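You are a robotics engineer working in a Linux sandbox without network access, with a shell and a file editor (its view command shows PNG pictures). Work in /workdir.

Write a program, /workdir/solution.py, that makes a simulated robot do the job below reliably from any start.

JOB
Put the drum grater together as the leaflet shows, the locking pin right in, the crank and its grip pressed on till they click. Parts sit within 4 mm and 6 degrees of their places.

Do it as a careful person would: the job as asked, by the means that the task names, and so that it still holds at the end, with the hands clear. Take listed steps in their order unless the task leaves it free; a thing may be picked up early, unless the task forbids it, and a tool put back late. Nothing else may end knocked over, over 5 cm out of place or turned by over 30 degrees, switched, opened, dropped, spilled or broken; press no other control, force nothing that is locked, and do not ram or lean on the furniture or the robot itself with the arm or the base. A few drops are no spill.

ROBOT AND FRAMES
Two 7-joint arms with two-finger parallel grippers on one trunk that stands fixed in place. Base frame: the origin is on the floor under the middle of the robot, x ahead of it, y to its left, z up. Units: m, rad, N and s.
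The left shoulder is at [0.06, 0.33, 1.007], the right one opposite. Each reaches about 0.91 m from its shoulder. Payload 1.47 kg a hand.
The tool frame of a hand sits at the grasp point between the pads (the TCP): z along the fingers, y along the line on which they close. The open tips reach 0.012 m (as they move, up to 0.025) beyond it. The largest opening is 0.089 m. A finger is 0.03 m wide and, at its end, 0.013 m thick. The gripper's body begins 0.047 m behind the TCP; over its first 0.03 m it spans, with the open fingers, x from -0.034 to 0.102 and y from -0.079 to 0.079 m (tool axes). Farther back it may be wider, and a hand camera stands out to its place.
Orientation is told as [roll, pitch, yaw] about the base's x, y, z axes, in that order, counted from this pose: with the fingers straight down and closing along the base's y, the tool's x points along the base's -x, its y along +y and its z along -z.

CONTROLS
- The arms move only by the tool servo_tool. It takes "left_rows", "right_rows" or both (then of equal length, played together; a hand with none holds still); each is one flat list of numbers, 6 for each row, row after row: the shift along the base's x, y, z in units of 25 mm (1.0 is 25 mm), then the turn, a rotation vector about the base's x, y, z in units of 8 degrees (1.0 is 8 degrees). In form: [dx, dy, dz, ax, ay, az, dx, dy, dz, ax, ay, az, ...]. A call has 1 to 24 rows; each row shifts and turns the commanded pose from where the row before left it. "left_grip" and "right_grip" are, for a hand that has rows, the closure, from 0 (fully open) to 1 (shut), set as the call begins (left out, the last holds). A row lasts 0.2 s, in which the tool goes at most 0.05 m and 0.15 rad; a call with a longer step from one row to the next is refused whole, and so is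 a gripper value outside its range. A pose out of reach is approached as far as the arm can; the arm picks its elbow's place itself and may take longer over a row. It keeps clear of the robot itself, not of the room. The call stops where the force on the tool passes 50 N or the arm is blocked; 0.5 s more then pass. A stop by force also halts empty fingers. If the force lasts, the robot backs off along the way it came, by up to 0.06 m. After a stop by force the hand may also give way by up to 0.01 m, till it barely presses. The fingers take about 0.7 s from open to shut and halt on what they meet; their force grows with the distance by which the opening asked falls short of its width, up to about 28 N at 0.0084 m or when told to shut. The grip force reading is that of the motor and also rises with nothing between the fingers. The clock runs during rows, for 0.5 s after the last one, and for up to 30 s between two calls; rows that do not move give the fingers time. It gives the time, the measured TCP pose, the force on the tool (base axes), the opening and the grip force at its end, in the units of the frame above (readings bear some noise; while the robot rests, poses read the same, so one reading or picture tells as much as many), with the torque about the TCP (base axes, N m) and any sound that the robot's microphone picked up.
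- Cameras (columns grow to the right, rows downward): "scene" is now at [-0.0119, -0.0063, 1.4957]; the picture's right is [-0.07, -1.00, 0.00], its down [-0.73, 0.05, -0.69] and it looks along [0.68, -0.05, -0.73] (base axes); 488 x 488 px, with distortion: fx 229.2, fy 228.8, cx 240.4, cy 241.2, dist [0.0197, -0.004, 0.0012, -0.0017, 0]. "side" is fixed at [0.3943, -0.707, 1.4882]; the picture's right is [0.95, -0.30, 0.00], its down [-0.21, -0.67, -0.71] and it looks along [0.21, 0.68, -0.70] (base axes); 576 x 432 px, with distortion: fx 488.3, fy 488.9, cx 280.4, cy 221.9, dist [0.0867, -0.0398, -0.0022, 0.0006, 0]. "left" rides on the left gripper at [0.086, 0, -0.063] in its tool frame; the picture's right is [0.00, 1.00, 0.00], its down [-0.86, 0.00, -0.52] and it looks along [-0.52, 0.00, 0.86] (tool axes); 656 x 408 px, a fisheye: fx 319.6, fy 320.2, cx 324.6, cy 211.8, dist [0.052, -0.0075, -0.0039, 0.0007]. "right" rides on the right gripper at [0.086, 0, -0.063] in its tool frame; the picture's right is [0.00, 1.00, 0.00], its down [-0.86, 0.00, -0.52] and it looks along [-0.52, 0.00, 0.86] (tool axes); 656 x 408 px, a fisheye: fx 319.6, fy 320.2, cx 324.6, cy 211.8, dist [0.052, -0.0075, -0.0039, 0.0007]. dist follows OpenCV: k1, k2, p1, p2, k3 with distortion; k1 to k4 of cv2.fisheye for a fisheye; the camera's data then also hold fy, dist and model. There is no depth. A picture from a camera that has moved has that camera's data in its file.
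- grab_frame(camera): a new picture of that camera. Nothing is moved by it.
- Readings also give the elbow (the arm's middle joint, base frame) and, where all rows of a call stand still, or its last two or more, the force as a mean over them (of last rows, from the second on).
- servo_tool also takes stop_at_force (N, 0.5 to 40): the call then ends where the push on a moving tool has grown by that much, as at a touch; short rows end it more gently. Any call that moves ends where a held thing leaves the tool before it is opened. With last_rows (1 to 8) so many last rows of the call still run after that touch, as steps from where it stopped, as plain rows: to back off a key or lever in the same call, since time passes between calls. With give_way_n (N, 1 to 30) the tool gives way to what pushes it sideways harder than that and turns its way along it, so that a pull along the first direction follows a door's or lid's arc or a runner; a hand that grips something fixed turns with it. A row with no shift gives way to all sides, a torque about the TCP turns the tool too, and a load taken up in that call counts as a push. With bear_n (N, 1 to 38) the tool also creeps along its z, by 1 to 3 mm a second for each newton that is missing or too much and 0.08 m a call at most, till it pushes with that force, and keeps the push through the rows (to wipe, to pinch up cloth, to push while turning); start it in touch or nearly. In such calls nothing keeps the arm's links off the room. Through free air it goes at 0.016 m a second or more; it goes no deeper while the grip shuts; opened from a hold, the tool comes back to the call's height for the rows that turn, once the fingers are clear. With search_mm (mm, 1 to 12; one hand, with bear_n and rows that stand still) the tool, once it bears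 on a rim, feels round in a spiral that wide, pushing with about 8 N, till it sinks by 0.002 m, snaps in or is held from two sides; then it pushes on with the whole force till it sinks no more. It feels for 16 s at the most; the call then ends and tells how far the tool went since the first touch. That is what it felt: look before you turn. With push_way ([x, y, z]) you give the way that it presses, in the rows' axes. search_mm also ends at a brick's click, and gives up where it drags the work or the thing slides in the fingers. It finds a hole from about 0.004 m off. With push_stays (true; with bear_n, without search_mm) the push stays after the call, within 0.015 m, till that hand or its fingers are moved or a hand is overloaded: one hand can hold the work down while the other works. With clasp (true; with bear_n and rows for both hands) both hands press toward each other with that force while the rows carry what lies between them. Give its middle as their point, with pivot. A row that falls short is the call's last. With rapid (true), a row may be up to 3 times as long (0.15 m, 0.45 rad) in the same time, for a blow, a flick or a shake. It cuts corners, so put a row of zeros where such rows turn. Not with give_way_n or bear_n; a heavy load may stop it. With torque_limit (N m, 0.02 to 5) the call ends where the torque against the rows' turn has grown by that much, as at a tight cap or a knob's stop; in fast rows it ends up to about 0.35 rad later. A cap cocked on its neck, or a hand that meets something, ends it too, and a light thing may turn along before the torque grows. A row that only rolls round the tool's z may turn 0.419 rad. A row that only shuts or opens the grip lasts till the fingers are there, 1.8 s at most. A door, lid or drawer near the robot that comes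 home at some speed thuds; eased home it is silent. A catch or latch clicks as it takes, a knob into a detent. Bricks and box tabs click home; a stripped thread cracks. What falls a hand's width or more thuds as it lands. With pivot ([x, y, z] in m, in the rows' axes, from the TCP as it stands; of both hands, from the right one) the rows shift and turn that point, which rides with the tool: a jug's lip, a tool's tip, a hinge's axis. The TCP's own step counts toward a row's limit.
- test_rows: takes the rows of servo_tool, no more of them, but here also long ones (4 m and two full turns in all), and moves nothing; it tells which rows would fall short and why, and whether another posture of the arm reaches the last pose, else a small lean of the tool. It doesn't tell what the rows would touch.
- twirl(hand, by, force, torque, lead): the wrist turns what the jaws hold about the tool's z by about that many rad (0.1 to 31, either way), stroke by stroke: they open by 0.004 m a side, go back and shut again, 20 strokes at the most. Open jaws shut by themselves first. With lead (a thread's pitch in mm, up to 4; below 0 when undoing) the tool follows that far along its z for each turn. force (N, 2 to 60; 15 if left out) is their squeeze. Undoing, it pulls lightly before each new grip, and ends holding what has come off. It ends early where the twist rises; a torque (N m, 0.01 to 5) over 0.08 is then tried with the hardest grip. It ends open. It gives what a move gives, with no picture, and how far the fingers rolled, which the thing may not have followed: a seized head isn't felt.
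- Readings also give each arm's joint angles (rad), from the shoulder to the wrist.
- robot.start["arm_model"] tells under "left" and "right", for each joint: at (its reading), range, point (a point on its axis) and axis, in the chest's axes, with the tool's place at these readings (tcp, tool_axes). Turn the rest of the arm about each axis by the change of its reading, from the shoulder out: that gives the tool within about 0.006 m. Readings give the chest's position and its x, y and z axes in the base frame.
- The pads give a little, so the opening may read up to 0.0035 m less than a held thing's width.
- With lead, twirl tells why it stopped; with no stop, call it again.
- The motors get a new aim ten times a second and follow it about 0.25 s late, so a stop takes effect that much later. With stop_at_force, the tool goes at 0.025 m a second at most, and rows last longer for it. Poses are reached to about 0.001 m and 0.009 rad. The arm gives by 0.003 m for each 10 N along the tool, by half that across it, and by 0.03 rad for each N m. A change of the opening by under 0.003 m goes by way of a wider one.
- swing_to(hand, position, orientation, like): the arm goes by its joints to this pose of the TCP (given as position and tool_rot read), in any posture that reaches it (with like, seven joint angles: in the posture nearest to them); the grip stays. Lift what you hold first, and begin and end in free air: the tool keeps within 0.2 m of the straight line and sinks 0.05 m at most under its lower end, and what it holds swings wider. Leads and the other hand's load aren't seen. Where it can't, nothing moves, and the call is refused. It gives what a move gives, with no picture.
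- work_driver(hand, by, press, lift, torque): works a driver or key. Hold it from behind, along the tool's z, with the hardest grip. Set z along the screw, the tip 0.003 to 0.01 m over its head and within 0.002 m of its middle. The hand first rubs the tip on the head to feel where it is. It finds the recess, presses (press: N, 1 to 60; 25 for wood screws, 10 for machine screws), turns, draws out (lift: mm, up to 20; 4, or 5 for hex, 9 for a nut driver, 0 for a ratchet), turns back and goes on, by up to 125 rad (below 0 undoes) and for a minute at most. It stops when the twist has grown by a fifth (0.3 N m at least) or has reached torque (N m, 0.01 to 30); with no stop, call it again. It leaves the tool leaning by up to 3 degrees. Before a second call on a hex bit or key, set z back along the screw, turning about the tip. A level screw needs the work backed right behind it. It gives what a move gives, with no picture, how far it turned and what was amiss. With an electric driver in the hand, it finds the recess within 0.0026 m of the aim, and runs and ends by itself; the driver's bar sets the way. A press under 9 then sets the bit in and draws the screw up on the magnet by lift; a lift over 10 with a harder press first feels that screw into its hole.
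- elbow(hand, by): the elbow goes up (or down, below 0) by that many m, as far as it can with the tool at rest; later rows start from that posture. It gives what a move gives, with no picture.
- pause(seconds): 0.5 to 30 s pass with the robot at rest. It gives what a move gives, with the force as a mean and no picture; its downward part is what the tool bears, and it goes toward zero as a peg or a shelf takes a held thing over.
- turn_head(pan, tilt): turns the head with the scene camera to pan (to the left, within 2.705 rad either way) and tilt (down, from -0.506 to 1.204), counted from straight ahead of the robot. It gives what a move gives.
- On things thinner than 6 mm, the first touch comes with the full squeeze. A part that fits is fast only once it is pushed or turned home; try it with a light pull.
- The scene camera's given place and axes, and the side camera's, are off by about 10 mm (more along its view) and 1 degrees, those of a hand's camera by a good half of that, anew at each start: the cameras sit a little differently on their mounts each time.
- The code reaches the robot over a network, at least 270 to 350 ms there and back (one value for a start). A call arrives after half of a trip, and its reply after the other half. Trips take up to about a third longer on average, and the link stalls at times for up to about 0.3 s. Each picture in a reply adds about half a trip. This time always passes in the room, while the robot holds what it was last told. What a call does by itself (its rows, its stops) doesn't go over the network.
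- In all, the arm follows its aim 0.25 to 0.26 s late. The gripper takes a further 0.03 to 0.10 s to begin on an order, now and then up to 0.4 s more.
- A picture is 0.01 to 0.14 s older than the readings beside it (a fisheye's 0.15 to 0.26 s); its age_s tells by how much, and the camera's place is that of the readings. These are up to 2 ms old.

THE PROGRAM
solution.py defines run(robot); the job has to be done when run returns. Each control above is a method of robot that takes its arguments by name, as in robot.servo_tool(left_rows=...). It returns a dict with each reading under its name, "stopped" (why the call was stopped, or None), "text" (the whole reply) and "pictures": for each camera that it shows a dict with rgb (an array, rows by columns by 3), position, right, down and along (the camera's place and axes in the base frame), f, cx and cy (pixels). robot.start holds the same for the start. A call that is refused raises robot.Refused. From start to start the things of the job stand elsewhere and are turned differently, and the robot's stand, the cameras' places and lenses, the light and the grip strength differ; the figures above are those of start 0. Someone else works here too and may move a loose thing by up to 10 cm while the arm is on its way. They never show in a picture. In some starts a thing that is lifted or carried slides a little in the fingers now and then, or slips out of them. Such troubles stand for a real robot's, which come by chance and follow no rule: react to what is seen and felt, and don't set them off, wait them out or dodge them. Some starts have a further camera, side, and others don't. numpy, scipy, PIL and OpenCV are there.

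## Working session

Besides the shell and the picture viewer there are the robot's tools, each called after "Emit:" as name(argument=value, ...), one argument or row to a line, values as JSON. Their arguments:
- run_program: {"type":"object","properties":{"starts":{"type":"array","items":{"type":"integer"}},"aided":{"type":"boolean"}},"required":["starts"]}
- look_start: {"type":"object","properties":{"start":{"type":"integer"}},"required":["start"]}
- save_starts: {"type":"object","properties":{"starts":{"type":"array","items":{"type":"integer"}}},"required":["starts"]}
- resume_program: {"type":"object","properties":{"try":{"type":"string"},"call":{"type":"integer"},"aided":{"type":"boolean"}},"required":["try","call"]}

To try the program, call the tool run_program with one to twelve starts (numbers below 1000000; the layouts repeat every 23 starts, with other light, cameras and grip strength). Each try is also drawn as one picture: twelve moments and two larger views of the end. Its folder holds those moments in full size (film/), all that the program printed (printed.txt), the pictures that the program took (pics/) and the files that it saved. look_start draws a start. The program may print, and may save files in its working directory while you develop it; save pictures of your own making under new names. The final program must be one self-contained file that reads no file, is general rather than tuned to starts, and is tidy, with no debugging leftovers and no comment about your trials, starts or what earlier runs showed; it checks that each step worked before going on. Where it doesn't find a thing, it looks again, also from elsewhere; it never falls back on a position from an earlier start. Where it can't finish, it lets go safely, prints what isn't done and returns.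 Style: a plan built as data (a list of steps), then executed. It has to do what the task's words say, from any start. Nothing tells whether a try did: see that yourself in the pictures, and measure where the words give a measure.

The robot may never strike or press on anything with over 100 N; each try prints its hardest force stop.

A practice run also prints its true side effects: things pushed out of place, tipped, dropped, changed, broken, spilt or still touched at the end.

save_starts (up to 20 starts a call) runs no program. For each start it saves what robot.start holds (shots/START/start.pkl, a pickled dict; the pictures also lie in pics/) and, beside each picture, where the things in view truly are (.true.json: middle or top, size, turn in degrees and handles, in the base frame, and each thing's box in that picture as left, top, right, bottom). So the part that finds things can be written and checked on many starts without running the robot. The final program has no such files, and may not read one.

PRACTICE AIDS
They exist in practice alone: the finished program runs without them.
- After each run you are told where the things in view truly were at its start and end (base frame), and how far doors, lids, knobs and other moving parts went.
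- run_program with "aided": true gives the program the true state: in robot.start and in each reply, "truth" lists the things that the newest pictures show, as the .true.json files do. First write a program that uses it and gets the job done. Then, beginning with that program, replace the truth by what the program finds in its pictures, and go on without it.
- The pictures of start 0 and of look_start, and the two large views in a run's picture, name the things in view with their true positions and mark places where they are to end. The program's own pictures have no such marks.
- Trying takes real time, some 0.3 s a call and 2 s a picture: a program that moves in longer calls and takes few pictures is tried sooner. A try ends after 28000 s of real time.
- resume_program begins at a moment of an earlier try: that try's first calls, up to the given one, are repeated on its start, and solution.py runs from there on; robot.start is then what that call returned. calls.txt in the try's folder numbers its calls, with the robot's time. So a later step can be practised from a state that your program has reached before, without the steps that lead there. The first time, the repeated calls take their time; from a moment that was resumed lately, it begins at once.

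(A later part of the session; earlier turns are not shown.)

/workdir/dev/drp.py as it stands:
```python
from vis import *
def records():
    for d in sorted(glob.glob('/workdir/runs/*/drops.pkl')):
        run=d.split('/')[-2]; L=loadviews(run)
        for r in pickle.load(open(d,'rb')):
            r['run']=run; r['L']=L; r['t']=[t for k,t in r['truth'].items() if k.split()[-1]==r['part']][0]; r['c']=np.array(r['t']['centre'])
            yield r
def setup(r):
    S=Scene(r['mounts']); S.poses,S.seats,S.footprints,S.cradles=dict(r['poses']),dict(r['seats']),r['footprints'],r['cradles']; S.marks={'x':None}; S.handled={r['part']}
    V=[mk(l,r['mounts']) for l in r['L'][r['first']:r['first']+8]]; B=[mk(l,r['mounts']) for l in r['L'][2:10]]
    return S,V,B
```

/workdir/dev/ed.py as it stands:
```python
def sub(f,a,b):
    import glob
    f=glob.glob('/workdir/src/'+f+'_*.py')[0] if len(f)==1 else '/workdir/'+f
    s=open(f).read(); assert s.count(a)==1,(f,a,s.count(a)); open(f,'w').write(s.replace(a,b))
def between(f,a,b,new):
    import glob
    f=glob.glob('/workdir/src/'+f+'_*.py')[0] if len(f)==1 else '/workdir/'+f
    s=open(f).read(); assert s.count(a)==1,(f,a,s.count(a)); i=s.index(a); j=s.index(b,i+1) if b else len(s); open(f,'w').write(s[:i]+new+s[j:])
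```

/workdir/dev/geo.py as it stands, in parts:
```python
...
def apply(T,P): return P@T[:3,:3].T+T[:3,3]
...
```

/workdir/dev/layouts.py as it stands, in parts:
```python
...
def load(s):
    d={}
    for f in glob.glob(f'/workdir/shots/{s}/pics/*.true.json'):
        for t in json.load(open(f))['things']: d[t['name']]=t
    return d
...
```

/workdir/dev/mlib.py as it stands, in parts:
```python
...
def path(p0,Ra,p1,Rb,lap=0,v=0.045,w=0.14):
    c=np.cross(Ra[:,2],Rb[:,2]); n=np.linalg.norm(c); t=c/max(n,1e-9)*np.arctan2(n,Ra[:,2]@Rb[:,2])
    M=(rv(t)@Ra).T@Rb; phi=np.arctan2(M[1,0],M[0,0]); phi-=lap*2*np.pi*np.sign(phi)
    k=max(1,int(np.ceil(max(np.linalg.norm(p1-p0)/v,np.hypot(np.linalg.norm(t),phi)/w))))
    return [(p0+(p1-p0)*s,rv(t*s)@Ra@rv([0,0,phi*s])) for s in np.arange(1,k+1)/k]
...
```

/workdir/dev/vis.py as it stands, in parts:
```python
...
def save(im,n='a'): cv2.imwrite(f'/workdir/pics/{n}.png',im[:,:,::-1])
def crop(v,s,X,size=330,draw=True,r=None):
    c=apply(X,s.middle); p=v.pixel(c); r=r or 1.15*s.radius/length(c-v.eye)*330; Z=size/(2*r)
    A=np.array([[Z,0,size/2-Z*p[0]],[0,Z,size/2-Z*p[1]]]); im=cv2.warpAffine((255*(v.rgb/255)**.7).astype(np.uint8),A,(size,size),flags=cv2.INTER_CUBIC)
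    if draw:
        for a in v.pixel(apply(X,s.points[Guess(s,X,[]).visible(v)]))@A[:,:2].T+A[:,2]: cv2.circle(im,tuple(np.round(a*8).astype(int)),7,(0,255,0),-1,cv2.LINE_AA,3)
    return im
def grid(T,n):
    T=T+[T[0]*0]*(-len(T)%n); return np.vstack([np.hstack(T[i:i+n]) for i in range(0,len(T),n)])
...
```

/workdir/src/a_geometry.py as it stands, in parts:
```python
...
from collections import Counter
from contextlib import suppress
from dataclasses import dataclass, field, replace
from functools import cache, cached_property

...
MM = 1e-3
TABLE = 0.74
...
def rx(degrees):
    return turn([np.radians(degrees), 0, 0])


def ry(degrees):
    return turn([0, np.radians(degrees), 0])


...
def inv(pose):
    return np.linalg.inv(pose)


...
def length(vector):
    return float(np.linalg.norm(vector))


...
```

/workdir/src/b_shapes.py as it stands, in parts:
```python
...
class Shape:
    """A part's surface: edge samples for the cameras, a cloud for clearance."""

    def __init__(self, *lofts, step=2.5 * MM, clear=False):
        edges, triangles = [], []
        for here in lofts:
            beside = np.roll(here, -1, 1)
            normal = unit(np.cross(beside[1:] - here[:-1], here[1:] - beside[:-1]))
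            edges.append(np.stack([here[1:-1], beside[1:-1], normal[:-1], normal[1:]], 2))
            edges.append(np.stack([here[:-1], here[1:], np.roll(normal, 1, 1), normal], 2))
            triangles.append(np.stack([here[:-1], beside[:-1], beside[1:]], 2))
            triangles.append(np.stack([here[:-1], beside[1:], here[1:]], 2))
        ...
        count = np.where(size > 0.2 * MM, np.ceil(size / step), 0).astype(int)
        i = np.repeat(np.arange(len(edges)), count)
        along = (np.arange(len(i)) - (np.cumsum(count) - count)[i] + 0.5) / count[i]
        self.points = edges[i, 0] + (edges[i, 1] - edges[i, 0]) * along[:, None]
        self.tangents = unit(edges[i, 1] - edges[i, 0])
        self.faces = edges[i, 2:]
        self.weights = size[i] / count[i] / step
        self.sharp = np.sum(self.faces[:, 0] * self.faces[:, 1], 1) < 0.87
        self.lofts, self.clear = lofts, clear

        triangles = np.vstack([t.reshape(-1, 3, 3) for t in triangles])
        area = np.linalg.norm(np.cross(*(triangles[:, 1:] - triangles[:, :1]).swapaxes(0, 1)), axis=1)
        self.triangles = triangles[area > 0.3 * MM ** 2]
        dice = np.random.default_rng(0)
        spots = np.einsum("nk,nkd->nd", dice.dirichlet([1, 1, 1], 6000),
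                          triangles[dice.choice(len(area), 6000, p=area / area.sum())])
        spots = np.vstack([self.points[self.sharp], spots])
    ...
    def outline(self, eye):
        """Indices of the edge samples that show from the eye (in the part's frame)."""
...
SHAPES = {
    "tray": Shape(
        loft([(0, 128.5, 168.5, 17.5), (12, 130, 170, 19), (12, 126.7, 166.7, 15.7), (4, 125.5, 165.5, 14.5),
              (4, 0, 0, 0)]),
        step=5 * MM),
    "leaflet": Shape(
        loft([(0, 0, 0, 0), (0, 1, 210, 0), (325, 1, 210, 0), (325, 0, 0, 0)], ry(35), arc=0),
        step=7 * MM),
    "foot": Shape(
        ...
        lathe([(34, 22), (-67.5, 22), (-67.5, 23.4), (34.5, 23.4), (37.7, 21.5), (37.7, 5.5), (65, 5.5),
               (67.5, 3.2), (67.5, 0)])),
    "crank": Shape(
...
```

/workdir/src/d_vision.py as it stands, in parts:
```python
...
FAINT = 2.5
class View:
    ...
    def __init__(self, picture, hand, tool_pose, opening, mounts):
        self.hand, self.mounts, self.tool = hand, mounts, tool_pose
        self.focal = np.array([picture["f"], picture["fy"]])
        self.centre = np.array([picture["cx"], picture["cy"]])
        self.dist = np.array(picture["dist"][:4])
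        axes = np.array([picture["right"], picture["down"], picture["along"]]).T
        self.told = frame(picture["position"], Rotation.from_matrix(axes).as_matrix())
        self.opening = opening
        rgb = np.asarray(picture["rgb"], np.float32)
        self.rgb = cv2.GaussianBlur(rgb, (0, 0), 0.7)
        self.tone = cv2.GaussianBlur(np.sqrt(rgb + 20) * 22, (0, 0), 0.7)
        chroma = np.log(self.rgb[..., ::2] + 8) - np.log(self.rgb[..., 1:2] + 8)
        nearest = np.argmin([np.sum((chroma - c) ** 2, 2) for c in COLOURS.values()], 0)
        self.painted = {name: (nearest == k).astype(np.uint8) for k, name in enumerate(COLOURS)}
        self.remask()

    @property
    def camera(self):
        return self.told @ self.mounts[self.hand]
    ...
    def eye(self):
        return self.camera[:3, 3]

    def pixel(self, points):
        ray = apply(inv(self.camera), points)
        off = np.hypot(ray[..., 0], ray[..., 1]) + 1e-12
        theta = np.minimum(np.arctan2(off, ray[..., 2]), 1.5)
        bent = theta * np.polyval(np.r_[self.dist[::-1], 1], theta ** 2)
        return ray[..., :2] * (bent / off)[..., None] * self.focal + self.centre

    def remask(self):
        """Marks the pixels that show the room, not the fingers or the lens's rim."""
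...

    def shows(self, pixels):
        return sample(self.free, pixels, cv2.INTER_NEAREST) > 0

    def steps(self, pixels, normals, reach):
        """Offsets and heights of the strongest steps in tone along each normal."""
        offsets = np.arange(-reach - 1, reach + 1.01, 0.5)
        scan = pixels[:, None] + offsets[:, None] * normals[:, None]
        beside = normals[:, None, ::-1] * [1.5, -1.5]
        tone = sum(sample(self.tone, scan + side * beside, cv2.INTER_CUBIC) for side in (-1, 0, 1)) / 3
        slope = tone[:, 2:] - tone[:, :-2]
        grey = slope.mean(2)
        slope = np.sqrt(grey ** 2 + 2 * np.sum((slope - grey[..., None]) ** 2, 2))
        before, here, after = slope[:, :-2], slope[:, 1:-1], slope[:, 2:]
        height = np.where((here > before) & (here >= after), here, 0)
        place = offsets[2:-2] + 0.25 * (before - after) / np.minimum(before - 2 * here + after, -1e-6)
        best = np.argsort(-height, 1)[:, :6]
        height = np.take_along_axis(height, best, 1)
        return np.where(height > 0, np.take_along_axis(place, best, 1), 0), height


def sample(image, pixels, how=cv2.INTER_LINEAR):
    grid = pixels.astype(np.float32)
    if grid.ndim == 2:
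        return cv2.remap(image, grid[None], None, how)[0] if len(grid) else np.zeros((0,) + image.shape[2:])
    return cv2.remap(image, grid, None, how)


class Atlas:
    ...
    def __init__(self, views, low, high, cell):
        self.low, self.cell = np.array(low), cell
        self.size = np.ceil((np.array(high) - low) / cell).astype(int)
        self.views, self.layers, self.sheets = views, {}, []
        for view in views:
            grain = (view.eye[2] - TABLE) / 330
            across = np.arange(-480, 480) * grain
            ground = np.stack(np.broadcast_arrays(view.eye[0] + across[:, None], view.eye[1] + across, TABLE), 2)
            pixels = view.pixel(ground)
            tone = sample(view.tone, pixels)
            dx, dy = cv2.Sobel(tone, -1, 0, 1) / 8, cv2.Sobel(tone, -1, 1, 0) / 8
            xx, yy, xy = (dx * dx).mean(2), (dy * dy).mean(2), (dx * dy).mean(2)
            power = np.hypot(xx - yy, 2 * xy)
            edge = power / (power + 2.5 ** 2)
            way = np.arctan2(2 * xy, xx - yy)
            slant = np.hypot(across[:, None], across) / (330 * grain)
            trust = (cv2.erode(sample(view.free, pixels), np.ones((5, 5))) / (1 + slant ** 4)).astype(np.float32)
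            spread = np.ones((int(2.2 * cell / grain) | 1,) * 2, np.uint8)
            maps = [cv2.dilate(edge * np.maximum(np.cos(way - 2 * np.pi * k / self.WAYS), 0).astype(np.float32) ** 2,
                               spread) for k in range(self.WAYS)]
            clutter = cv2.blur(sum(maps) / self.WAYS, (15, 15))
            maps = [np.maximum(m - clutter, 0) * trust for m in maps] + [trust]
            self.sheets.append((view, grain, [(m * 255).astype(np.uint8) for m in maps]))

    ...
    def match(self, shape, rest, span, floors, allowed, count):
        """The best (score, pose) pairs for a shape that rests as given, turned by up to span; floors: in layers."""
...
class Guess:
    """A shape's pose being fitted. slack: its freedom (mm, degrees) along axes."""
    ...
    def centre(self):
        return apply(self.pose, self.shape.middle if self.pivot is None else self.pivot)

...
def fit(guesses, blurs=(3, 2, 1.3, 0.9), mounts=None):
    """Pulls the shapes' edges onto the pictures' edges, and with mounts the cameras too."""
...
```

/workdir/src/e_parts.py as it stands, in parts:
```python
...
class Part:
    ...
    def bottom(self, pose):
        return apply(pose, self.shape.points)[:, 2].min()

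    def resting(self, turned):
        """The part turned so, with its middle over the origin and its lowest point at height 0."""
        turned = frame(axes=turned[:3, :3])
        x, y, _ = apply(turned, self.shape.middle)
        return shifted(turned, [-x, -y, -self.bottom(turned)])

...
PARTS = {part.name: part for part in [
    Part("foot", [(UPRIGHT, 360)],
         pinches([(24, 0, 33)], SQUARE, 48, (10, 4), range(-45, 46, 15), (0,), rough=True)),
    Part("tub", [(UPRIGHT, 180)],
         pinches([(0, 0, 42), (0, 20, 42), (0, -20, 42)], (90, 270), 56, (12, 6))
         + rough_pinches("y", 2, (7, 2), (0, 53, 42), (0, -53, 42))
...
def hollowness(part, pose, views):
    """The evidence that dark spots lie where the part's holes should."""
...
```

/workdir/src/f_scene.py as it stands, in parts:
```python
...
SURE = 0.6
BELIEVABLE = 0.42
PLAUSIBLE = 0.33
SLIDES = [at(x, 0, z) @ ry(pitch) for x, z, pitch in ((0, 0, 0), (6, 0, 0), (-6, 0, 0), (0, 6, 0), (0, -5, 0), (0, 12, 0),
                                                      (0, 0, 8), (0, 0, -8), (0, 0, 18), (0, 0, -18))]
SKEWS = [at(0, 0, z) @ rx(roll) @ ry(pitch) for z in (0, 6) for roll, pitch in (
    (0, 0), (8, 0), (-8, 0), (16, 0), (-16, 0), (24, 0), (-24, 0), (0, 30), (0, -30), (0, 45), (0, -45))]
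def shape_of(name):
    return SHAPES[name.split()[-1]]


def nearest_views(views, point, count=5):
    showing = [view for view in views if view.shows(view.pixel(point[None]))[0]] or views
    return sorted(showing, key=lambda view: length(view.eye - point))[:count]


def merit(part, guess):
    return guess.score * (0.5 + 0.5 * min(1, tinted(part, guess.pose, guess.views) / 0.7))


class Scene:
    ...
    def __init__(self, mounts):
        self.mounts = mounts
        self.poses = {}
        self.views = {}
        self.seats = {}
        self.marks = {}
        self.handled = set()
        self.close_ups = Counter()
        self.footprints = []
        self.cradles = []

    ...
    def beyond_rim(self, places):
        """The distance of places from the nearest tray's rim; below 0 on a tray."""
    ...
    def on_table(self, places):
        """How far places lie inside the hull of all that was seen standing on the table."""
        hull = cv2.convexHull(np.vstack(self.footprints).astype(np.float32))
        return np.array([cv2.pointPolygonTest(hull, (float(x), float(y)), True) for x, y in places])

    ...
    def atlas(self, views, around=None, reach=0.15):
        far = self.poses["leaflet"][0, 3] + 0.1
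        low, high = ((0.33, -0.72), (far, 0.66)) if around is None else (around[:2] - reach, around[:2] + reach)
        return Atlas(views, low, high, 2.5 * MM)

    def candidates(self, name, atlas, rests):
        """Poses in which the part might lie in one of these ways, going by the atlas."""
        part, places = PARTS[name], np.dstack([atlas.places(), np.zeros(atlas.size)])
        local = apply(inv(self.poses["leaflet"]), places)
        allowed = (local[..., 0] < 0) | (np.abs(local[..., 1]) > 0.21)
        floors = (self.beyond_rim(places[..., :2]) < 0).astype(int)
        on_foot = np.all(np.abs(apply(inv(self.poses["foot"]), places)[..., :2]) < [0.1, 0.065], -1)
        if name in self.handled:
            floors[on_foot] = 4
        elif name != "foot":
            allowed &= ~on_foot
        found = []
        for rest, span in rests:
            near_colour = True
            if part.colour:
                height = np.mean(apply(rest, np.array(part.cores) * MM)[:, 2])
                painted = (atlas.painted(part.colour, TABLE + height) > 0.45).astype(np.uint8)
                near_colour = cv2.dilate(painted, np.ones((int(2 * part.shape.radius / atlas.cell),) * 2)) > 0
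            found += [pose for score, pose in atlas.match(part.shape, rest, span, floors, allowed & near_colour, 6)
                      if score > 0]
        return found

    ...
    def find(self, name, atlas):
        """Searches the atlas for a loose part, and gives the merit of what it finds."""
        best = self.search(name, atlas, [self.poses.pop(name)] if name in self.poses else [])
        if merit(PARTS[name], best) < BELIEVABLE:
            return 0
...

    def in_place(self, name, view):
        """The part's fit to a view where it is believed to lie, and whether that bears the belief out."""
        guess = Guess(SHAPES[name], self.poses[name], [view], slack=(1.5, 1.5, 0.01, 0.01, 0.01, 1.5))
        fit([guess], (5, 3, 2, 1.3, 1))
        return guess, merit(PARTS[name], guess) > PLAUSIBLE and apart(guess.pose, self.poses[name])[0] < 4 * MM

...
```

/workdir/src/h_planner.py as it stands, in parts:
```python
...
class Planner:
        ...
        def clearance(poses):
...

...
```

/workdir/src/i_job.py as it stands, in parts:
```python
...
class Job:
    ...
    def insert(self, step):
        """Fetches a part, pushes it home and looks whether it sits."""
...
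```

View /workdir/pics/a.png

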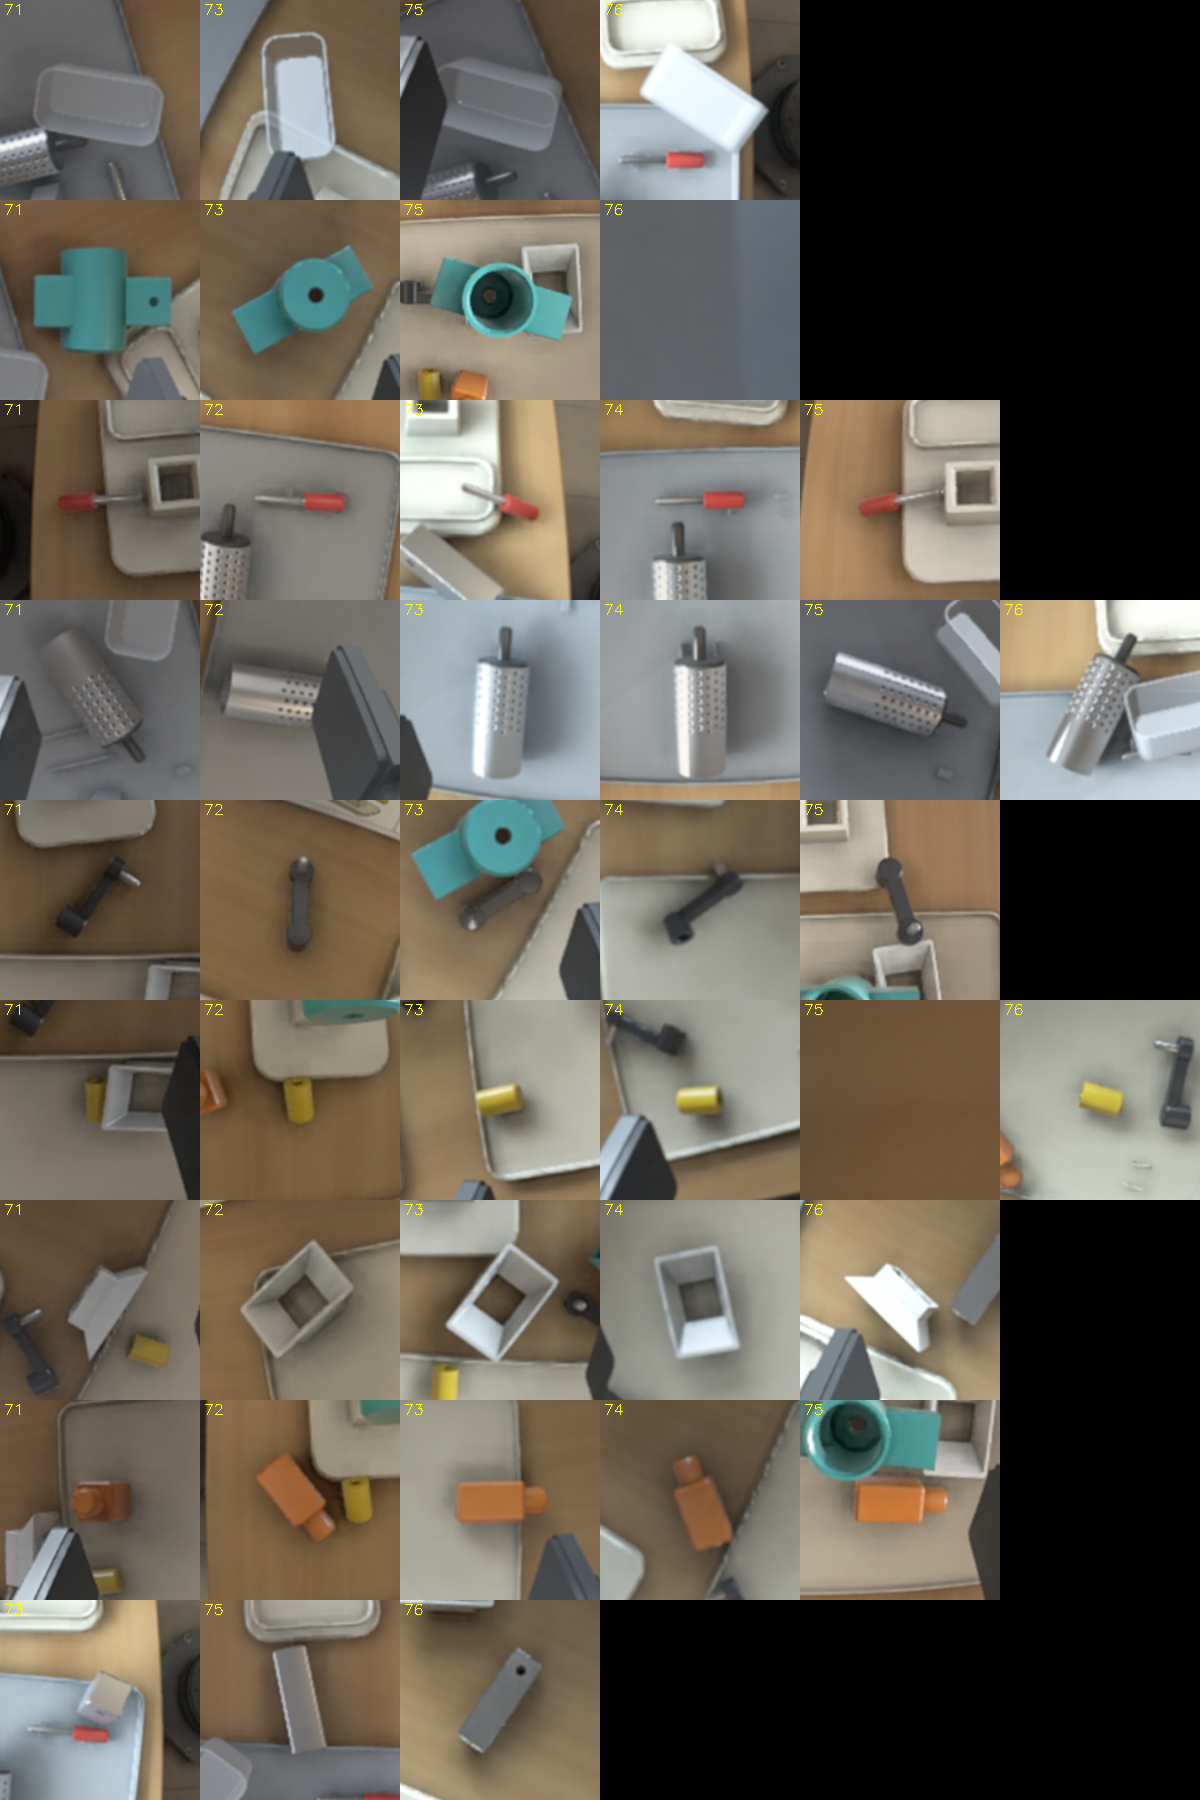

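```bash
cd /workdir/dev; ./L 031_start71 | grep -B9 -A1 "SKIPPED column" | cut -c1-150; ./L 031_start76 | grep -B9 -A1 "SKIPPED crank" | cut -c1-150; cat > t43.py <<'E'
from drp import *
k=int(sys.argv[1])
for i,r in enumerate(records()):
    if i%2!=k or r['c'][2]<0.7: continue
    S,V,B=setup(r); n=r['part']; c=r['c']; t0=time.time()
    m=S.find(n,S.atlas(V)); P=S.poses.get(n)
    print(i,r['run'][-2:],n,r['t']['tilt'],'%.2f'%m,'' if P is None else f"{(apply(P,SHAPES[n].middle)-c)*1e3} up{P[2,:3]}",'%.0fs'%(time.time()-t0),flush=True)
E
(python t43.py 0 > /tmp/a.txt &  python t43.py 1 > /tmp/b.txt; wait); sort -n /tmp/a.txt /tmp/b.txt
```

```text
 95 184s in_place column -> True score0.71 seen233 err[-0.5 0.3 0. ] yaw-0.0 up[-0. 0. 10.] tilt0 
 95 184s confirm column -> True err[-0.6 0.3 0. ] yaw-0.2 up[-0. 0. 10.] tilt0 
 95 184s take 
 95 184s reach_down left 
 96 193s . servo lx14 p[583.2 272.8 835.5] F[ 1. -0.2 -0.4] w43.6 sf7 
 98 194s in_place column -> True score0.72 seen291 err[-0.7 -0.5 0. ] yaw0.4 up[-0. 0. 10.] tilt0 
 99 197s . servo lx1 p[583.1 272.8 835.5] F[0.7 1.1 0.4] w29.8 
100 198s . servo lx3 p[583.1 273.2 855.3] F[ 0.3 0.6 -2.4] w29.8 
102 201s . servo lx6 p[580.2 161.3 906.6] F[ 0.2 0.4 -0.5] w0.0 stopped in row 6 (left hand): the held thing left the tool
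102 201s SKIPPED column the part slipped in the left hand
102 201s let_go
273 477s . servo rx13 p[ 631.1 -397.5 779.2] F[-0.4 0.9 -0.7] w21.4 sf7 
275 478s in_place crank -> True score0.66 seen184 err[ 0.9 -0.5 -0.3] yaw0.1 up[ 0. 10. -0.] tilt90 
276 480s . servo rx1 p[ 631.1 -397.7 779.4] F[-0.7 0.5 1. ] w7.4 T[ 2. 2. -2.] 
277 481s . servo rx3 p[ 632.2 -397.5 799.8] F[ 0.1 -0.1 -0.4] w7.4 
277 481s set_down 
277 481s carry 
278 482s . elbow rx0 p[ 631.7 -397.6 799.7] F[-0.1 0.9 0.3] w7.4 T[-1. -3. -6.] 
280 485s . servo rx13 p[ 646.5 -459.8 825.1] F[-0.1 -0.8 -0.5] w0.0 T[9. 0. 3.] stopped in row 8 (right hand): the held thing left the tool
280 485s SETBACK the part slipped in the right hand
280 485s SKIPPED crank the part slipped in the right hand
280 485s let_go
0 71 tub 5 0.69 [-0.9  0.3  0.8] up[-0.   0.1  1. ] 19s
1 71 housing 97 0.75 [-0.4  0.5  0.3] up[ 0.   1.  -0.1] 33s
2 71 pin 105 0.00  11s
3 71 drum 90 0.72 [-0.3  1.2 -0.6] up[0. 0. 1.] 11s
4 71 crank 90 0.76 [-0.7  0.6 -0.3] up[ 0.  1. -0.] 14s
5 71 grip 90 0.49 [-0.6  0.1 -0.3] up[ 0. -0.  1.] 10s
6 71 hopper 86 0.82 [-0.4 -0.8 -0.7] up[-0.   1.   0.1] 15s
7 71 pusher 0 0.77 [-0.7 -0.2  0. ] up[ 0. -0.  1.] 12s
8 72 pin 90 0.65 [ 0.8 -1.  -0.2] up[ 0. -0.  1.] 8s
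9 72 drum 90 0.72 [ 0.8  0.7 -0.6] up[0. 0. 1.] 14s
10 72 crank 11 0.75 [-0.6 -0.4 -0.2] up[1.  0.  0.2] 16s
11 72 grip 117 0.50 [-1.  -0.3  0. ] up[-0.4 -0.   0.9] 10s
12 72 hopper 0 0.79 [-0.3 -0.7 -0. ] up[0. 0. 1.] 15s
13 72 pusher 90 0.61 [-0.   0.1  0.2] up[-1.  0.  0.] 12s
14 73 tub 20 0.70 [ 0.  -0.1  0.6] up[0.3 0.2 0.9] 16s
15 73 column 0 0.75 [-0.7  0.5  0. ] up[ 0. -0.  1.] 9s
16 73 housing 90 0.73 [0.  0.7 0. ] up[ 1. -0.  0.] 29s
17 73 pin 117 0.00  7s
18 73 drum 90 0.76 [-0.2  0.4 -0.6] up[ 0. -0.  1.] 11s
19 73 crank 11 0.49 [182.4  83.7  -0.2] up[ 1.  -0.   0.2] 16s
20 73 grip 90 0.72 [ 0.2 -0.5 -0.3] up[-0.  0.  1.] 8s
21 73 hopper 0 0.76 [-0.2 -0.4 -0. ] up[ 0. -0.  1.] 13s
22 73 pusher 89 0.77 [-0.8 -0.6  1.9] up[-1. -0.  0.] 9s
23 74 pin 83 0.74 [1.4 0.2 2. ] up[-0.1  0.   1. ] 5s
24 74 drum 90 0.69 [-0.  -0.2 -0.6] up[0. 0. 1.] 8s
25 74 crank 128 0.48 [260.5  13.2  -4.3] up[-0.  1.  0.] 12s
26 74 grip 90 0.71 [ 0.2  0.2 -0.3] up[ 0. -0.  1.] 7s
27 74 hopper 0 0.71 [-0.3  0.3  0. ] up[ 0. -0.  1.] 11s
28 74 pusher 90 0.68 [0.2 0.5 0.2] up[-1.  0. -0.] 10s
29 75 tub 5 0.68 [0.3 0.9 0.4] up[-0.   0.1  1. ] 12s
30 75 column 83 0.77 [0.6 0.4 0.7] up[-1.  -0.   0.1] 12s
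31 75 housing 82 0.75 [ 0.1  0.7 -1. ] up[-1.   0.1  0.1] 22s
32 75 pin 107 0.00  7s
33 75 drum 90 0.70 [ 0.1  0.3 -0.6] up[ 0. -0.  1.] 10s
34 75 crank 7 0.54 [222.7  74.  -25.2] up[1.  0.  0.2] 13s
36 75 pusher 90 0.74 [0.9 1.2 0.2] up[-1. -0.  0.] 10s
37 76 tub 77 0.53 [ 234.8 -516.4   31.2] up[0. 1. 0.] 15s
38 76 column 90 0.81 [ 0.1 -0.5 -1. ] up[-0.  1.  0.] 8s
40 76 drum 84 0.56 [ 346.5 -273.5  -14.8] up[-0.1 -0.   1. ] 9s
41 76 grip 90 0.75 [ 0.9 -1.3 -0.3] up[-0.  0.  1.] 8s
42 76 hopper 86 0.79 [ 0.3 -0.1 -0.9] up[-0.   1.   0.1] 12s
```

```bash
cd /workdir/dev; cp -r ../src /workdir/dev/src_1700; cat > /tmp/e.py <<'E'
import sys; sys.path.insert(0,'/workdir/dev')
from ed import *
sub('a','from contextlib import suppress\n','from contextlib import suppress\nfrom copy import copy\n')
sub('b','''    """A part's surface: edge samples for the cameras, a cloud for clearance."""

    def __init__(self, *lofts, step=2.5 * MM, clear=False):''','''    """A part's surface: edge samples for the cameras, a cloud for clearance. It may be clear, or bear a pattern."""

    def __init__(self, *lofts, step=2.5 * MM, clear=False, patterned=False):''')
sub('b','self.lofts, self.clear = lofts, clear','self.lofts, self.step, self.clear, self.patterned = lofts, step, clear, patterned')
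sub('b','step=7 * MM),','step=7 * MM, patterned=True),')
sub('b','''               (67.5, 3.2), (67.5, 0)])),''','''               (67.5, 3.2), (67.5, 0)]),
        patterned=True),''')
sub('d','''        self.remask()

    @property
    def camera''','''        self.novel = np.ones(rgb.shape[:2], np.uint8)
        self.remask()

    @property
    def camera''')
sub('d','''    def shows(self, pixels):''','''    def blind_to(self, things):
        """A copy of the view in which the edges of these (shape, pose) pairs count for nothing."""
        view = copy(self)
        view.novel = np.ones_like(self.novel)
        for shape, pose in things:
            i = shape.outline(apply(inv(pose), self.eye))
            dashes = shape.points[i, None] + shape.tangents[i, None] * [[-shape.step / 2], [shape.step / 2]]
            dashes = self.pixel(apply(pose, dashes)).round().astype(np.int32)
            cv2.polylines(view.novel, dashes, False, 0, 4)
            if shape.patterned and len(i):
                cv2.fillConvexPoly(view.novel, cv2.convexHull(dashes[:, 0]), 0)
        return view

    def shows(self, pixels):''')
sub('d','''        slope = np.sqrt(grey ** 2 + 2 * np.sum((slope - grey[..., None]) ** 2, 2))
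        before, here, after = slope[:, :-2], slope[:, 1:-1], slope[:, 2:]
        height = np.where((here > before) & (here >= after), here, 0)
''','''        slope = np.sqrt(grey ** 2 + 2 * np.sum((slope - grey[..., None]) ** 2, 2))
        before, here, after = slope[:, :-2], slope[:, 1:-1], slope[:, 2:]
        height = here * (here > before) * (here >= after) * sample(self.novel, scan[:, 2:-2], cv2.INTER_NEAREST)
''')
sub('d','edge = power / (power + 2.5 ** 2)','edge = power / (power + FAINT ** 2) * sample(view.novel, pixels)')
E
python /tmp/e.py; cat > t44.py <<'E'
from drp import *
LEANS=[np.eye(4),rx(20),rx(-20),ry(20),ry(-20),rx(40),rx(-40),ry(40),ry(-40)]
def cands(S,name,atlas,rests,lifts,count):
    part, places = PARTS[name], np.dstack([atlas.places(), np.zeros(atlas.size)])
    local = apply(inv(S.poses["leaflet"]), places)
    allowed = (local[..., 0] < 0) | (np.abs(local[..., 1]) > 0.21)
    floors = (S.beyond_rim(places[..., :2]) < 0).astype(int)
    if part.colour:
        painted = sum(atlas.painted(part.colour, TABLE + h) > 0.45 for h in (0.015,0.03,0.05,0.075)).astype(np.uint8)
        allowed &= cv2.dilate(painted, np.ones((int(2 * part.shape.radius / atlas.cell),) * 2)) > 0
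    return [f for rest,span in rests for lift in lifts for f in atlas.match(part.shape, rest, span, floors+lift if lift==0 else floors*0+lift, allowed, count)]
k=int(sys.argv[1]); only=list(map(int,sys.argv[2:]))
for i,r in enumerate(records()):
    if (i not in only if only else i%2!=k) or r['c'][2]<0.7: continue
    S,V,B=setup(r); n=r['part']; c=r['c']; t0=time.time(); part=PARTS[n]
    for nm in list(S.poses):
        if nm in PARTS and nm!='foot' and nm in [q['part'] for q in pickle.load(open(f"/workdir/runs/{r['run']}/drops.pkl",'rb')) if q['first']<r['first']]:
            try: S.poses[nm]=pickle.load(open(f"/tmp/fall_{r['run']}_{nm}.pkl",'rb'))
            except Exception: del S.poses[nm]
    things=[(shape_of(o),S.pose(o)) for o in {*S.poses,*S.seats}]; W=[v.blind_to(things) for v in V]
    flat=cands(S,n,S.atlas(W),part.rests+part.falls,(0,),4); t1=time.time()
    lean=cands(S,n,S.atlas(W,r['held'][:3,3],0.12),[(part.resting(l@rest),360) for rest,_ in part.rests+part.falls for l in LEANS],(0,3,6,9,12,15),1); t2=time.time()
    out=[]
    for C,N in ((flat,10),(lean,24)):
        C=sorted(C,key=lambda x:-x[0])[:N]
        G=[Guess(part.shape,p,nearest_views(W,apply(p,part.shape.middle)),(20,20,8,10,10,20)) for s,p in C]
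        for g in G: fit([g],(6,4,3,2,1.3,1))
        d=[length(g.centre-c) for g in G]; m=[merit(part,g) for g in G]; b=int(np.argmax(m))
        out.append(f"{m[b]:.2f} #{b} a{C[b][0]:.2f} d{d[b]*1e3:.0f} ph{max([x for x,y in zip(m,d) if y>0.05],default=0):.2f}")
        if d[b]<0.004: pickle.dump(G[b].pose,open(f"/tmp/fall_{r['run']}_{n}.pkl",'wb'))
    print(i,r['run'][-2:],n,r['t']['tilt'],' | '.join(out),'%.0f %.0f %.0fs'%(t1-t0,t2-t1,time.time()-t2),flush=True)
E
(timeout 570 python t44.py 0 0 1 2 3 4 5 6 7 14 15 16 17 18 19 > /tmp/a.txt 2>&1 &  timeout 570 python t44.py 1 23 24 25 29 30 31 32 33 34 37 38 40 > /tmp/b.txt 2>&1; wait); sort -n /tmp/a.txt /tmp/b.txt
```

```text
                                                                      ~~~~~~~~~~^^^^^^^^
                                                                      ~~~~~~~~~~^^^^^^^^
                                   ~~~~~~~~~~~~~~^^^^^^^^^^^^^^
                                   ~~~~~~~~~~~~~~^^^^^^^^^^^^^^
    cv2.fillConvexPoly(view.novel, cv2.convexHull(dashes[:, 0]), 0)
    cv2.fillConvexPoly(view.novel, cv2.convexHull(dashes[:, 0]), 0)
    things=[(shape_of(o),S.pose(o)) for o in {*S.poses,*S.seats}]; W=[v.blind_to(things) for v in V]
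    things=[(shape_of(o),S.pose(o)) for o in {*S.poses,*S.seats}]; W=[v.blind_to(things) for v in V]
  File "/workdir/dev/t44.py", line 20, in <module>
  File "/workdir/dev/t44.py", line 20, in <module>
  File "/workdir/src/d_vision.py", line 65, in blind_to
  File "/workdir/src/d_vision.py", line 65, in blind_to
Traceback (most recent call last):
Traceback (most recent call last):
cv2.error: OpenCV(4.12.0) /io/opencv/modules/imgproc/src/convhull.cpp:143: error: (-215:Assertion failed) total >= 0 && (depth == CV_32F || depth == CV_32S) in function 'convexHull'
cv2.error: OpenCV(4.12.0) /io/opencv/modules/imgproc/src/convhull.cpp:143: error: (-215:Assertion failed) total >= 0 && (depth == CV_32F || depth == CV_32S) in function 'convexHull'
```

```bash
cd /workdir/dev; python - <<'E'
from ed import *
sub('d','.round().astype(np.int32)\n            cv2.polylines','.round().astype(np.int32, order="C")\n            cv2.polylines')
sub('d','cv2.convexHull(dashes[:, 0])','cv2.convexHull(dashes.reshape(-1, 2))')
E
(timeout 570 python t44.py 0 0 1 2 3 4 5 6 7 14 15 16 17 18 19 > /tmp/a.txt 2>&1 &  timeout 570 python t44.py 1 23 24 25 29 30 31 32 33 34 37 38 40 > /tmp/b.txt 2>&1; wait); sort -n /tmp/a.txt /tmp/b.txt
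```

```text
0 71 tub 5 0.66 #9 a0.27 d369 ph0.66 | 0.58 #21 a0.30 d1 ph0.24 11 34 9s
1 71 housing 97 0.70 #0 a0.43 d1 ph0.30 | 0.70 #0 a0.25 d1 ph0.26 11 40 18s
2 71 pin 105 0.19 #1 a0.30 d75 ph0.19 | 0.69 #8 a0.30 d1 ph0.21 7 9 3s
3 71 drum 90 0.49 #0 a0.29 d10 ph0.39 | 0.50 #2 a0.28 d8 ph0.41 7 18 5s
4 71 crank 90 0.77 #0 a0.34 d1 ph0.42 | 0.77 #3 a0.30 d1 ph0.17 9 27 6s
5 71 grip 90 0.25 #5 a0.14 d10 ph0.13 | 0.38 #11 a0.27 d2 ph0.00 8 15 4s
6 71 hopper 86 0.66 #1 a0.23 d452 ph0.66 | 0.65 #0 a0.37 d1 ph0.21 7 19 6s
7 71 pusher 0 0.76 #0 a0.33 d1 ph0.14 | 0.76 #0 a0.33 d1 ph0.09 8 11 3s
14 73 tub 20 0.75 #2 a0.29 d574 ph0.75 | 0.61 #4 a0.36 d1 ph0.24 8 20 8s
15 73 column 0 0.59 #3 a0.44 d428 ph0.59 | 0.59 #3 a0.36 d1 ph0.45 6 14 6s
16 73 housing 90 0.60 #0 a0.42 d1 ph0.18 | 0.60 #0 a0.23 d1 ph0.25 11 37 15s
17 73 pin 117 0.20 #0 a0.34 d89 ph0.20 | 0.18 #12 a0.33 d83 ph0.18 5 5 3s
18 73 drum 90 0.76 #0 a0.38 d1 ph0.41 | 0.76 #2 a0.39 d1 ph0.00 6 13 5s
19 73 crank 11 0.54 #8 a0.25 d1 ph0.40 | 0.26 #9 a0.30 d248 ph0.26 6 14 2s
23 74 pin 83 0.77 #0 a0.42 d2 ph0.00 | 0.77 #9 a0.40 d3 ph0.14 9 11 5s
24 74 drum 90 0.70 #0 a0.35 d1 ph0.33 | 0.73 #19 a0.26 d0 ph0.00 7 17 5s
25 74 crank 128 0.48 #5 a0.30 d387 ph0.48 | 0.62 #20 a0.33 d2 ph0.19 8 29 5s
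29 75 tub 5 0.61 #1 a0.43 d1 ph0.36 | 0.61 #23 a0.34 d1 ph0.00 8 33 8s
30 75 column 83 0.69 #0 a0.47 d1 ph0.61 | 0.70 #9 a0.36 d1 ph0.21 6 14 7s
31 75 housing 82 0.28 #0 a0.26 d10 ph0.23 | 0.47 #3 a0.28 d1 ph0.00 10 38 13s
32 75 pin 107 0.62 #0 a0.28 d2 ph0.24 | 0.64 #4 a0.30 d2 ph0.20 6 8 3s
33 75 drum 90 0.59 #0 a0.38 d2 ph0.34 | 0.73 #6 a0.37 d0 ph0.38 6 16 4s
34 75 crank 7 0.42 #1 a0.32 d465 ph0.42 | 0.51 #0 a0.32 d90 ph0.51 8 23 6s
37 76 tub 77 0.69 #3 a0.28 d632 ph0.69 | 0.49 #11 a0.35 d161 ph0.49 6 26 3s
38 76 column 90 0.75 #0 a0.51 d1 ph0.72 | 0.75 #5 a0.33 d1 ph0.20 6 12 7s
40 76 drum 84 0.38 #2 a0.27 d535 ph0.38 | 0.63 #22 a0.28 d0 ph0.42 7 21 7s
```

```bash
cd /workdir/dev; cat > t45.py <<'E'
from drp import *
src=open('t44.py').read(); exec(src[src.index('LEANS'):src.index('k=int')])
T=[]
for i,r in enumerate(records()):
    if i not in (0,6,14,38): continue
    S,V,B=setup(r); n=r['part']; c=r['c']; part=PARTS[n]
    things=[(shape_of(o),S.pose(o)) for o in {*S.poses,*S.seats}]; W=[v.blind_to(things) for v in V]
    C=sorted(cands(S,n,S.atlas(W),part.rests+part.falls,(0,),4),key=lambda x:-x[0])[:10]
    G=[Guess(part.shape,p,nearest_views(W,apply(p,part.shape.middle)),(20,20,8,10,10,20)) for s,p in C]
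    for g in G: fit([g],(6,4,3,2,1.3,1))
    g=max((g for g in G if length(g.centre-c)>0.05),key=lambda g:g.score); print(i,n,g.centre*1e3,round(g.score,2),round(g.seen),len(g.views),S.on_table([g.centre[:2]])*1e3)
    for v in (g.views*3)[:3]:
        v=copy(v); v.rgb=v.rgb*(0.7+0.3*v.novel[...,None]); T.append(crop(v,g.shape,g.pose,260,True,r=90))
save(grid(T,3))
E
python t45.py
```

```text
0 tub [415.  455.5 771.4] 0.66 256 1 [-103.2]
6 hopper [ 667.9 -665.5  766.9] 0.66 321 2 [-164.7]
14 tub [ 415.9 -545.8  767.2] 0.75 208 5 [-61.7]
38 column [ 428.  -445.5  773.9] 0.72 217 1 [-51.1]
```

View /workdir/pics/a.png

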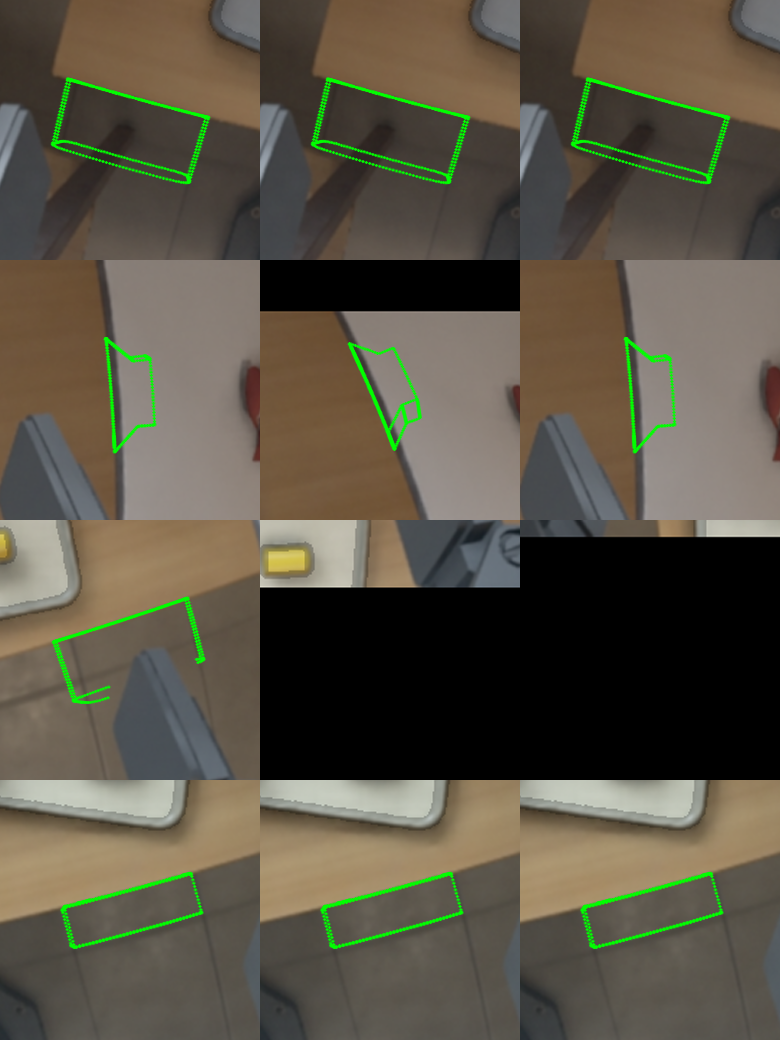

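```bash
cd /workdir/dev; cat > /tmp/e.py <<'E'
import sys; sys.path.insert(0,'/workdir/dev')
from ed import *
between('f','    def candidates(self, name, atlas, rests):','    def in_place(','''    def candidates(self, name, atlas, rests, lifts=(0,), count=6, margin=np.inf):
        """Poses in which the part might lie in one of these ways, best first.

        lifts: how many of the atlas's layers it may lie above the table or tray;
        margin: how far it may lie outside the table's known extent, unless it shows its colour.
        """
        part, places = PARTS[name], np.dstack([atlas.places(), np.zeros(atlas.size)])
        local = apply(inv(self.poses["leaflet"]), places)
        allowed = (local[..., 0] < 0) | (np.abs(local[..., 1]) > 0.21)
        floors = (self.beyond_rim(places[..., :2]) < 0).astype(int)
        if part.colour:
            painted = sum(atlas.painted(part.colour, TABLE + height) > 0.45 for height in (0.012, 0.028, 0.05, 0.08))
            allowed &= cv2.dilate(painted.astype(np.uint8), np.ones((15, 15))) > 0
        if margin < np.inf and part.colour in (None, "grey"):
            allowed &= self.on_table(places[..., :2].reshape(-1, 2)).reshape(atlas.size) > -margin
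        found = [match for (rest, span), lift in itertools.product(rests, lifts)
                 for match in atlas.match(part.shape, rest, span, np.maximum(floors, lift), allowed, count)]
        return [pose for score, pose in sorted(found, key=lambda match: -match[0]) if score > 0]

    def best_fit(self, name, poses, views, slack=Guess.slack):
        """The best of these poses once fitted, with the part's doubles ruled in or out."""
        part = PARTS[name]

        def fitted(guesses, blurs):
            for guess in guesses:
                fit([guess], blurs)
            return sorted(guesses, key=lambda guess: -merit(part, guess))

        guesses = [Guess(part.shape, pose, nearest_views(views, apply(pose, part.shape.middle)), slack) for pose in poses]
        if slack is LEANING:
            guesses = fitted(guesses, (6, 4, 3))[:10]
        if not guesses:
            return Guess(part.shape, None, [])
        best = fitted(guesses, (4, 2.5, 1.5, 1))[0]
        doubles = [best.pose @ turned for turned in part.doubles]
        doubles = [pose for pose in doubles
                   if pose[2, 2] > -0.7 and (slack is LEANING or abs(part.bottom(pose) - part.bottom(best.pose)) < 5 * MM)]
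        if not doubles:
            return best
        return max(fitted([replace(best, pose=pose) for pose in (best.pose, *doubles)], (2, 1.3, 0.9, 0.9)),
                   key=lambda guess: guess.evidence + hollowness(part, guess.pose, guess.views))

    def search(self, name, views, poses, near):
        """The best fit of a part that may have fallen, and its merit: it may lie flat, or lean on what is near."""
        part = PARTS[name]
        known = [(shape_of(other), self.pose(other)) for other in {*self.poses, *self.seats} - {name}]
        blind = [view.blind_to(known) for view in views]
        ways = part.rests + part.falls
        atlas = self.atlas(blind, near if len(views) == 1 else None)
        poses = poses + self.candidates(name, atlas, ways, margin=0.035)
        flat = self.best_fit(name, poses, blind)
        if len(views) > 1 and merit(part, flat) < 0.7:
            leans = [(part.resting(lean @ way), 360) for way, _ in ways for lean in LEANS]
            poses = poses[:8] + self.candidates(name, self.atlas(blind, near), leans, range(0, 18, 3), 1, 0.035)[:70]
        elif flat.pose is not None:
            poses = [flat.pose, *poses[:1]]
        best = self.best_fit(name, poses, blind, LEANING)
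        best = best if merit(part, best) > merit(part, flat) + 0.03 else flat
        if best.pose is None:
            return None, 0
        whole = replace(best, views=nearest_views(views, best.centre))
        fit([whole], (2, 1.3, 1))
        return whole.pose, (2 * merit(part, best) + merit(part, whole)) / 3

    def find_parts(self, atlas):
        """Finds the loose parts, first those that lie as they were laid out, and gives each find's merit."""
        names = [name for name in PARTS if name != "foot" and name not in self.seats]
        before = {name: [self.poses.pop(name)] if name in self.poses else [] for name in names}
        finds = {}
        for name in set(names) - self.handled:
            best = self.best_fit(name, before[name] + self.candidates(name, atlas, PARTS[name].rests), atlas.views)
            if merit(PARTS[name], best) > (SURE if self.marks else BELIEVABLE):
                self.poses[name], finds[name] = best.pose, merit(PARTS[name], best)
        for name in names:
            if name not in finds and self.marks:
                self.whereabouts.setdefault(name, self.poses["foot"][:3, 3])
                pose, finds[name] = self.search(name, atlas.views, before[name], self.whereabouts[name])
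                if finds[name] > BELIEVABLE:
                    self.poses[name] = pose
                    self.handled.add(name)
            self.views[name] = atlas.views
        return finds

''')
sub('f','''PLAUSIBLE = 0.33
''','''PLAUSIBLE = 0.33
LEANING = (20, 20, 8, 10, 10, 20)
LEANS = [np.eye(4)] + [tip(degrees) for tip in (rx, ry) for degrees in (20, -20, 40, -40)]
''')
sub('f','''        self.handled = set()
''','''        self.handled = set()
        self.whereabouts = {}
''')
E
python /tmp/e.py; cat > t44.py <<'E'
from drp import *
import os
k=int(sys.argv[1]); only=list(map(int,sys.argv[2:])); R=list(records())
for i,r in enumerate(R):
    if (i not in only if only else i%2!=k) or r['c'][2]<0.7: continue
    S,V,B=setup(r); n=r['part']; c=r['c']; t0=time.time(); part=PARTS[n]
    for q in R:
        if q['run']==r['run'] and q['first']<r['first'] and q['part'] in S.poses:
            f=f"/workdir/dev/falls/{r['run']}_{q['part']}.pkl"
            if os.path.exists(f): S.poses[q['part']]=pickle.load(open(f,'rb'))
            else: del S.poses[q['part']]
    S.footprints=S.footprints+[apply(S.poses['leaflet'],np.array([[0,-.21,0],[0,.21,0]]))[:,:2]]
    P,m=S.search(n,V,[],r['held'][:3,3]); d=length(apply(P,part.shape.middle)-c)
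    if d<0.004: pickle.dump(P,open(f"/workdir/dev/falls/{r['run']}_{n}.pkl",'wb'))
    print(i,r['run'][-2:],n,r['t']['tilt'],f"{m:.2f} d{d*1e3:.0f} up{P[2,:3]}",'%.0fs'%(time.time()-t0),'' if d<0.004 else f'WRONG {P[:3,3]*1e3}',flush=True)
E
mkdir -p falls; for f in /tmp/fall_031*; do cp $f falls/$(basename $f | sed s/fall_//); done
(timeout 575 python t44.py 0 > /tmp/a.txt 2>&1 &  timeout 575 python t44.py 1 > /tmp/b.txt 2>&1; wait); sort -n /tmp/a.txt /tmp/b.txt
```

```text
0 71 tub 5 0.62 d1 up[ 0.  -0.1  1. ] 61s 
1 71 housing 97 0.69 d1 up[ 0.   1.  -0.1] 83s 
2 71 pin 105 0.67 d1 up[0.2 0.8 0.6] 23s 
3 71 drum 90 0.65 d1 up[0. 0. 1.] 32s 
4 71 crank 90 0.76 d1 up[ 0.  1. -0.] 11s 
5 71 grip 90 0.37 d1 up[-0. -0.  1.] 21s 
6 71 hopper 86 0.71 d1 up[-0.   1.   0.1] 42s 
7 71 pusher 0 0.76 d1 up[ 0. -0.  1.] 6s 
8 72 pin 90 0.66 d1 up[ 0. -0.  1.] 19s 
9 72 drum 90 0.71 d1 up[0. 0. 1.] 31s 
10 72 crank 11 0.75 d1 up[1.  0.  0.2] 10s 
11 72 grip 117 0.49 d1 up[-0.5 -0.1  0.9] 20s 
12 72 hopper 0 0.70 d1 up[0. 0. 1.] 44s 
13 72 pusher 90 0.58 d0 up[-1.  0.  0.] 27s 
14 73 tub 20 0.64 d1 up[0.3 0.2 0.9] 52s 
15 73 column 0 0.64 d1 up[ 0. -0.  1.] 25s 
16 73 housing 90 0.73 d1 up[ 1. -0.  0.] 20s 
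17 73 pin 117 0.42 d57 up[-0.4 -0.3  0.9] 22s WRONG [453.1   4.8 739.9]
18 73 drum 90 0.75 d1 up[0. 0. 1.] 8s 
19 73 crank 11 0.56 d1 up[ 1.  -0.   0.2] 41s 
20 73 grip 90 0.65 d1 up[-0.  0.  1.] 24s 
21 73 hopper 0 0.71 d0 up[ 0. -0.  1.] 35s 
22 73 pusher 89 0.67 d2 up[-1. -0.  0.] 20s 
23 74 pin 83 0.75 d2 up[-0.1  0.   1. ] 18s 
24 74 drum 90 0.69 d1 up[0. 0. 1.] 31s 
25 74 crank 128 0.64 d2 up[-0.6 -0.8 -0.1] 37s 
26 74 grip 90 0.76 d1 up[0.1 0.1 1. ] 7s 
27 74 hopper 0 0.71 d0 up[ 0. -0.  1.] 9s 
28 74 pusher 90 0.66 d1 up[-1.  0. -0.] 31s 
29 75 tub 5 0.64 d1 up[-0.   0.1  1. ] 54s 
30 75 column 83 0.71 d1 up[-1.  -0.   0.1] 34s 
31 75 housing 82 0.57 d1 up[-1.   0.1  0.1] 83s 
32 75 pin 107 0.64 d2 up[ 0.3 -0.   1. ] 22s 
34 75 crank 7 0.50 d95 up[-0.9 -0.3 -0.2] 57s WRONG [ 664.2 -182.9  764.5]
```

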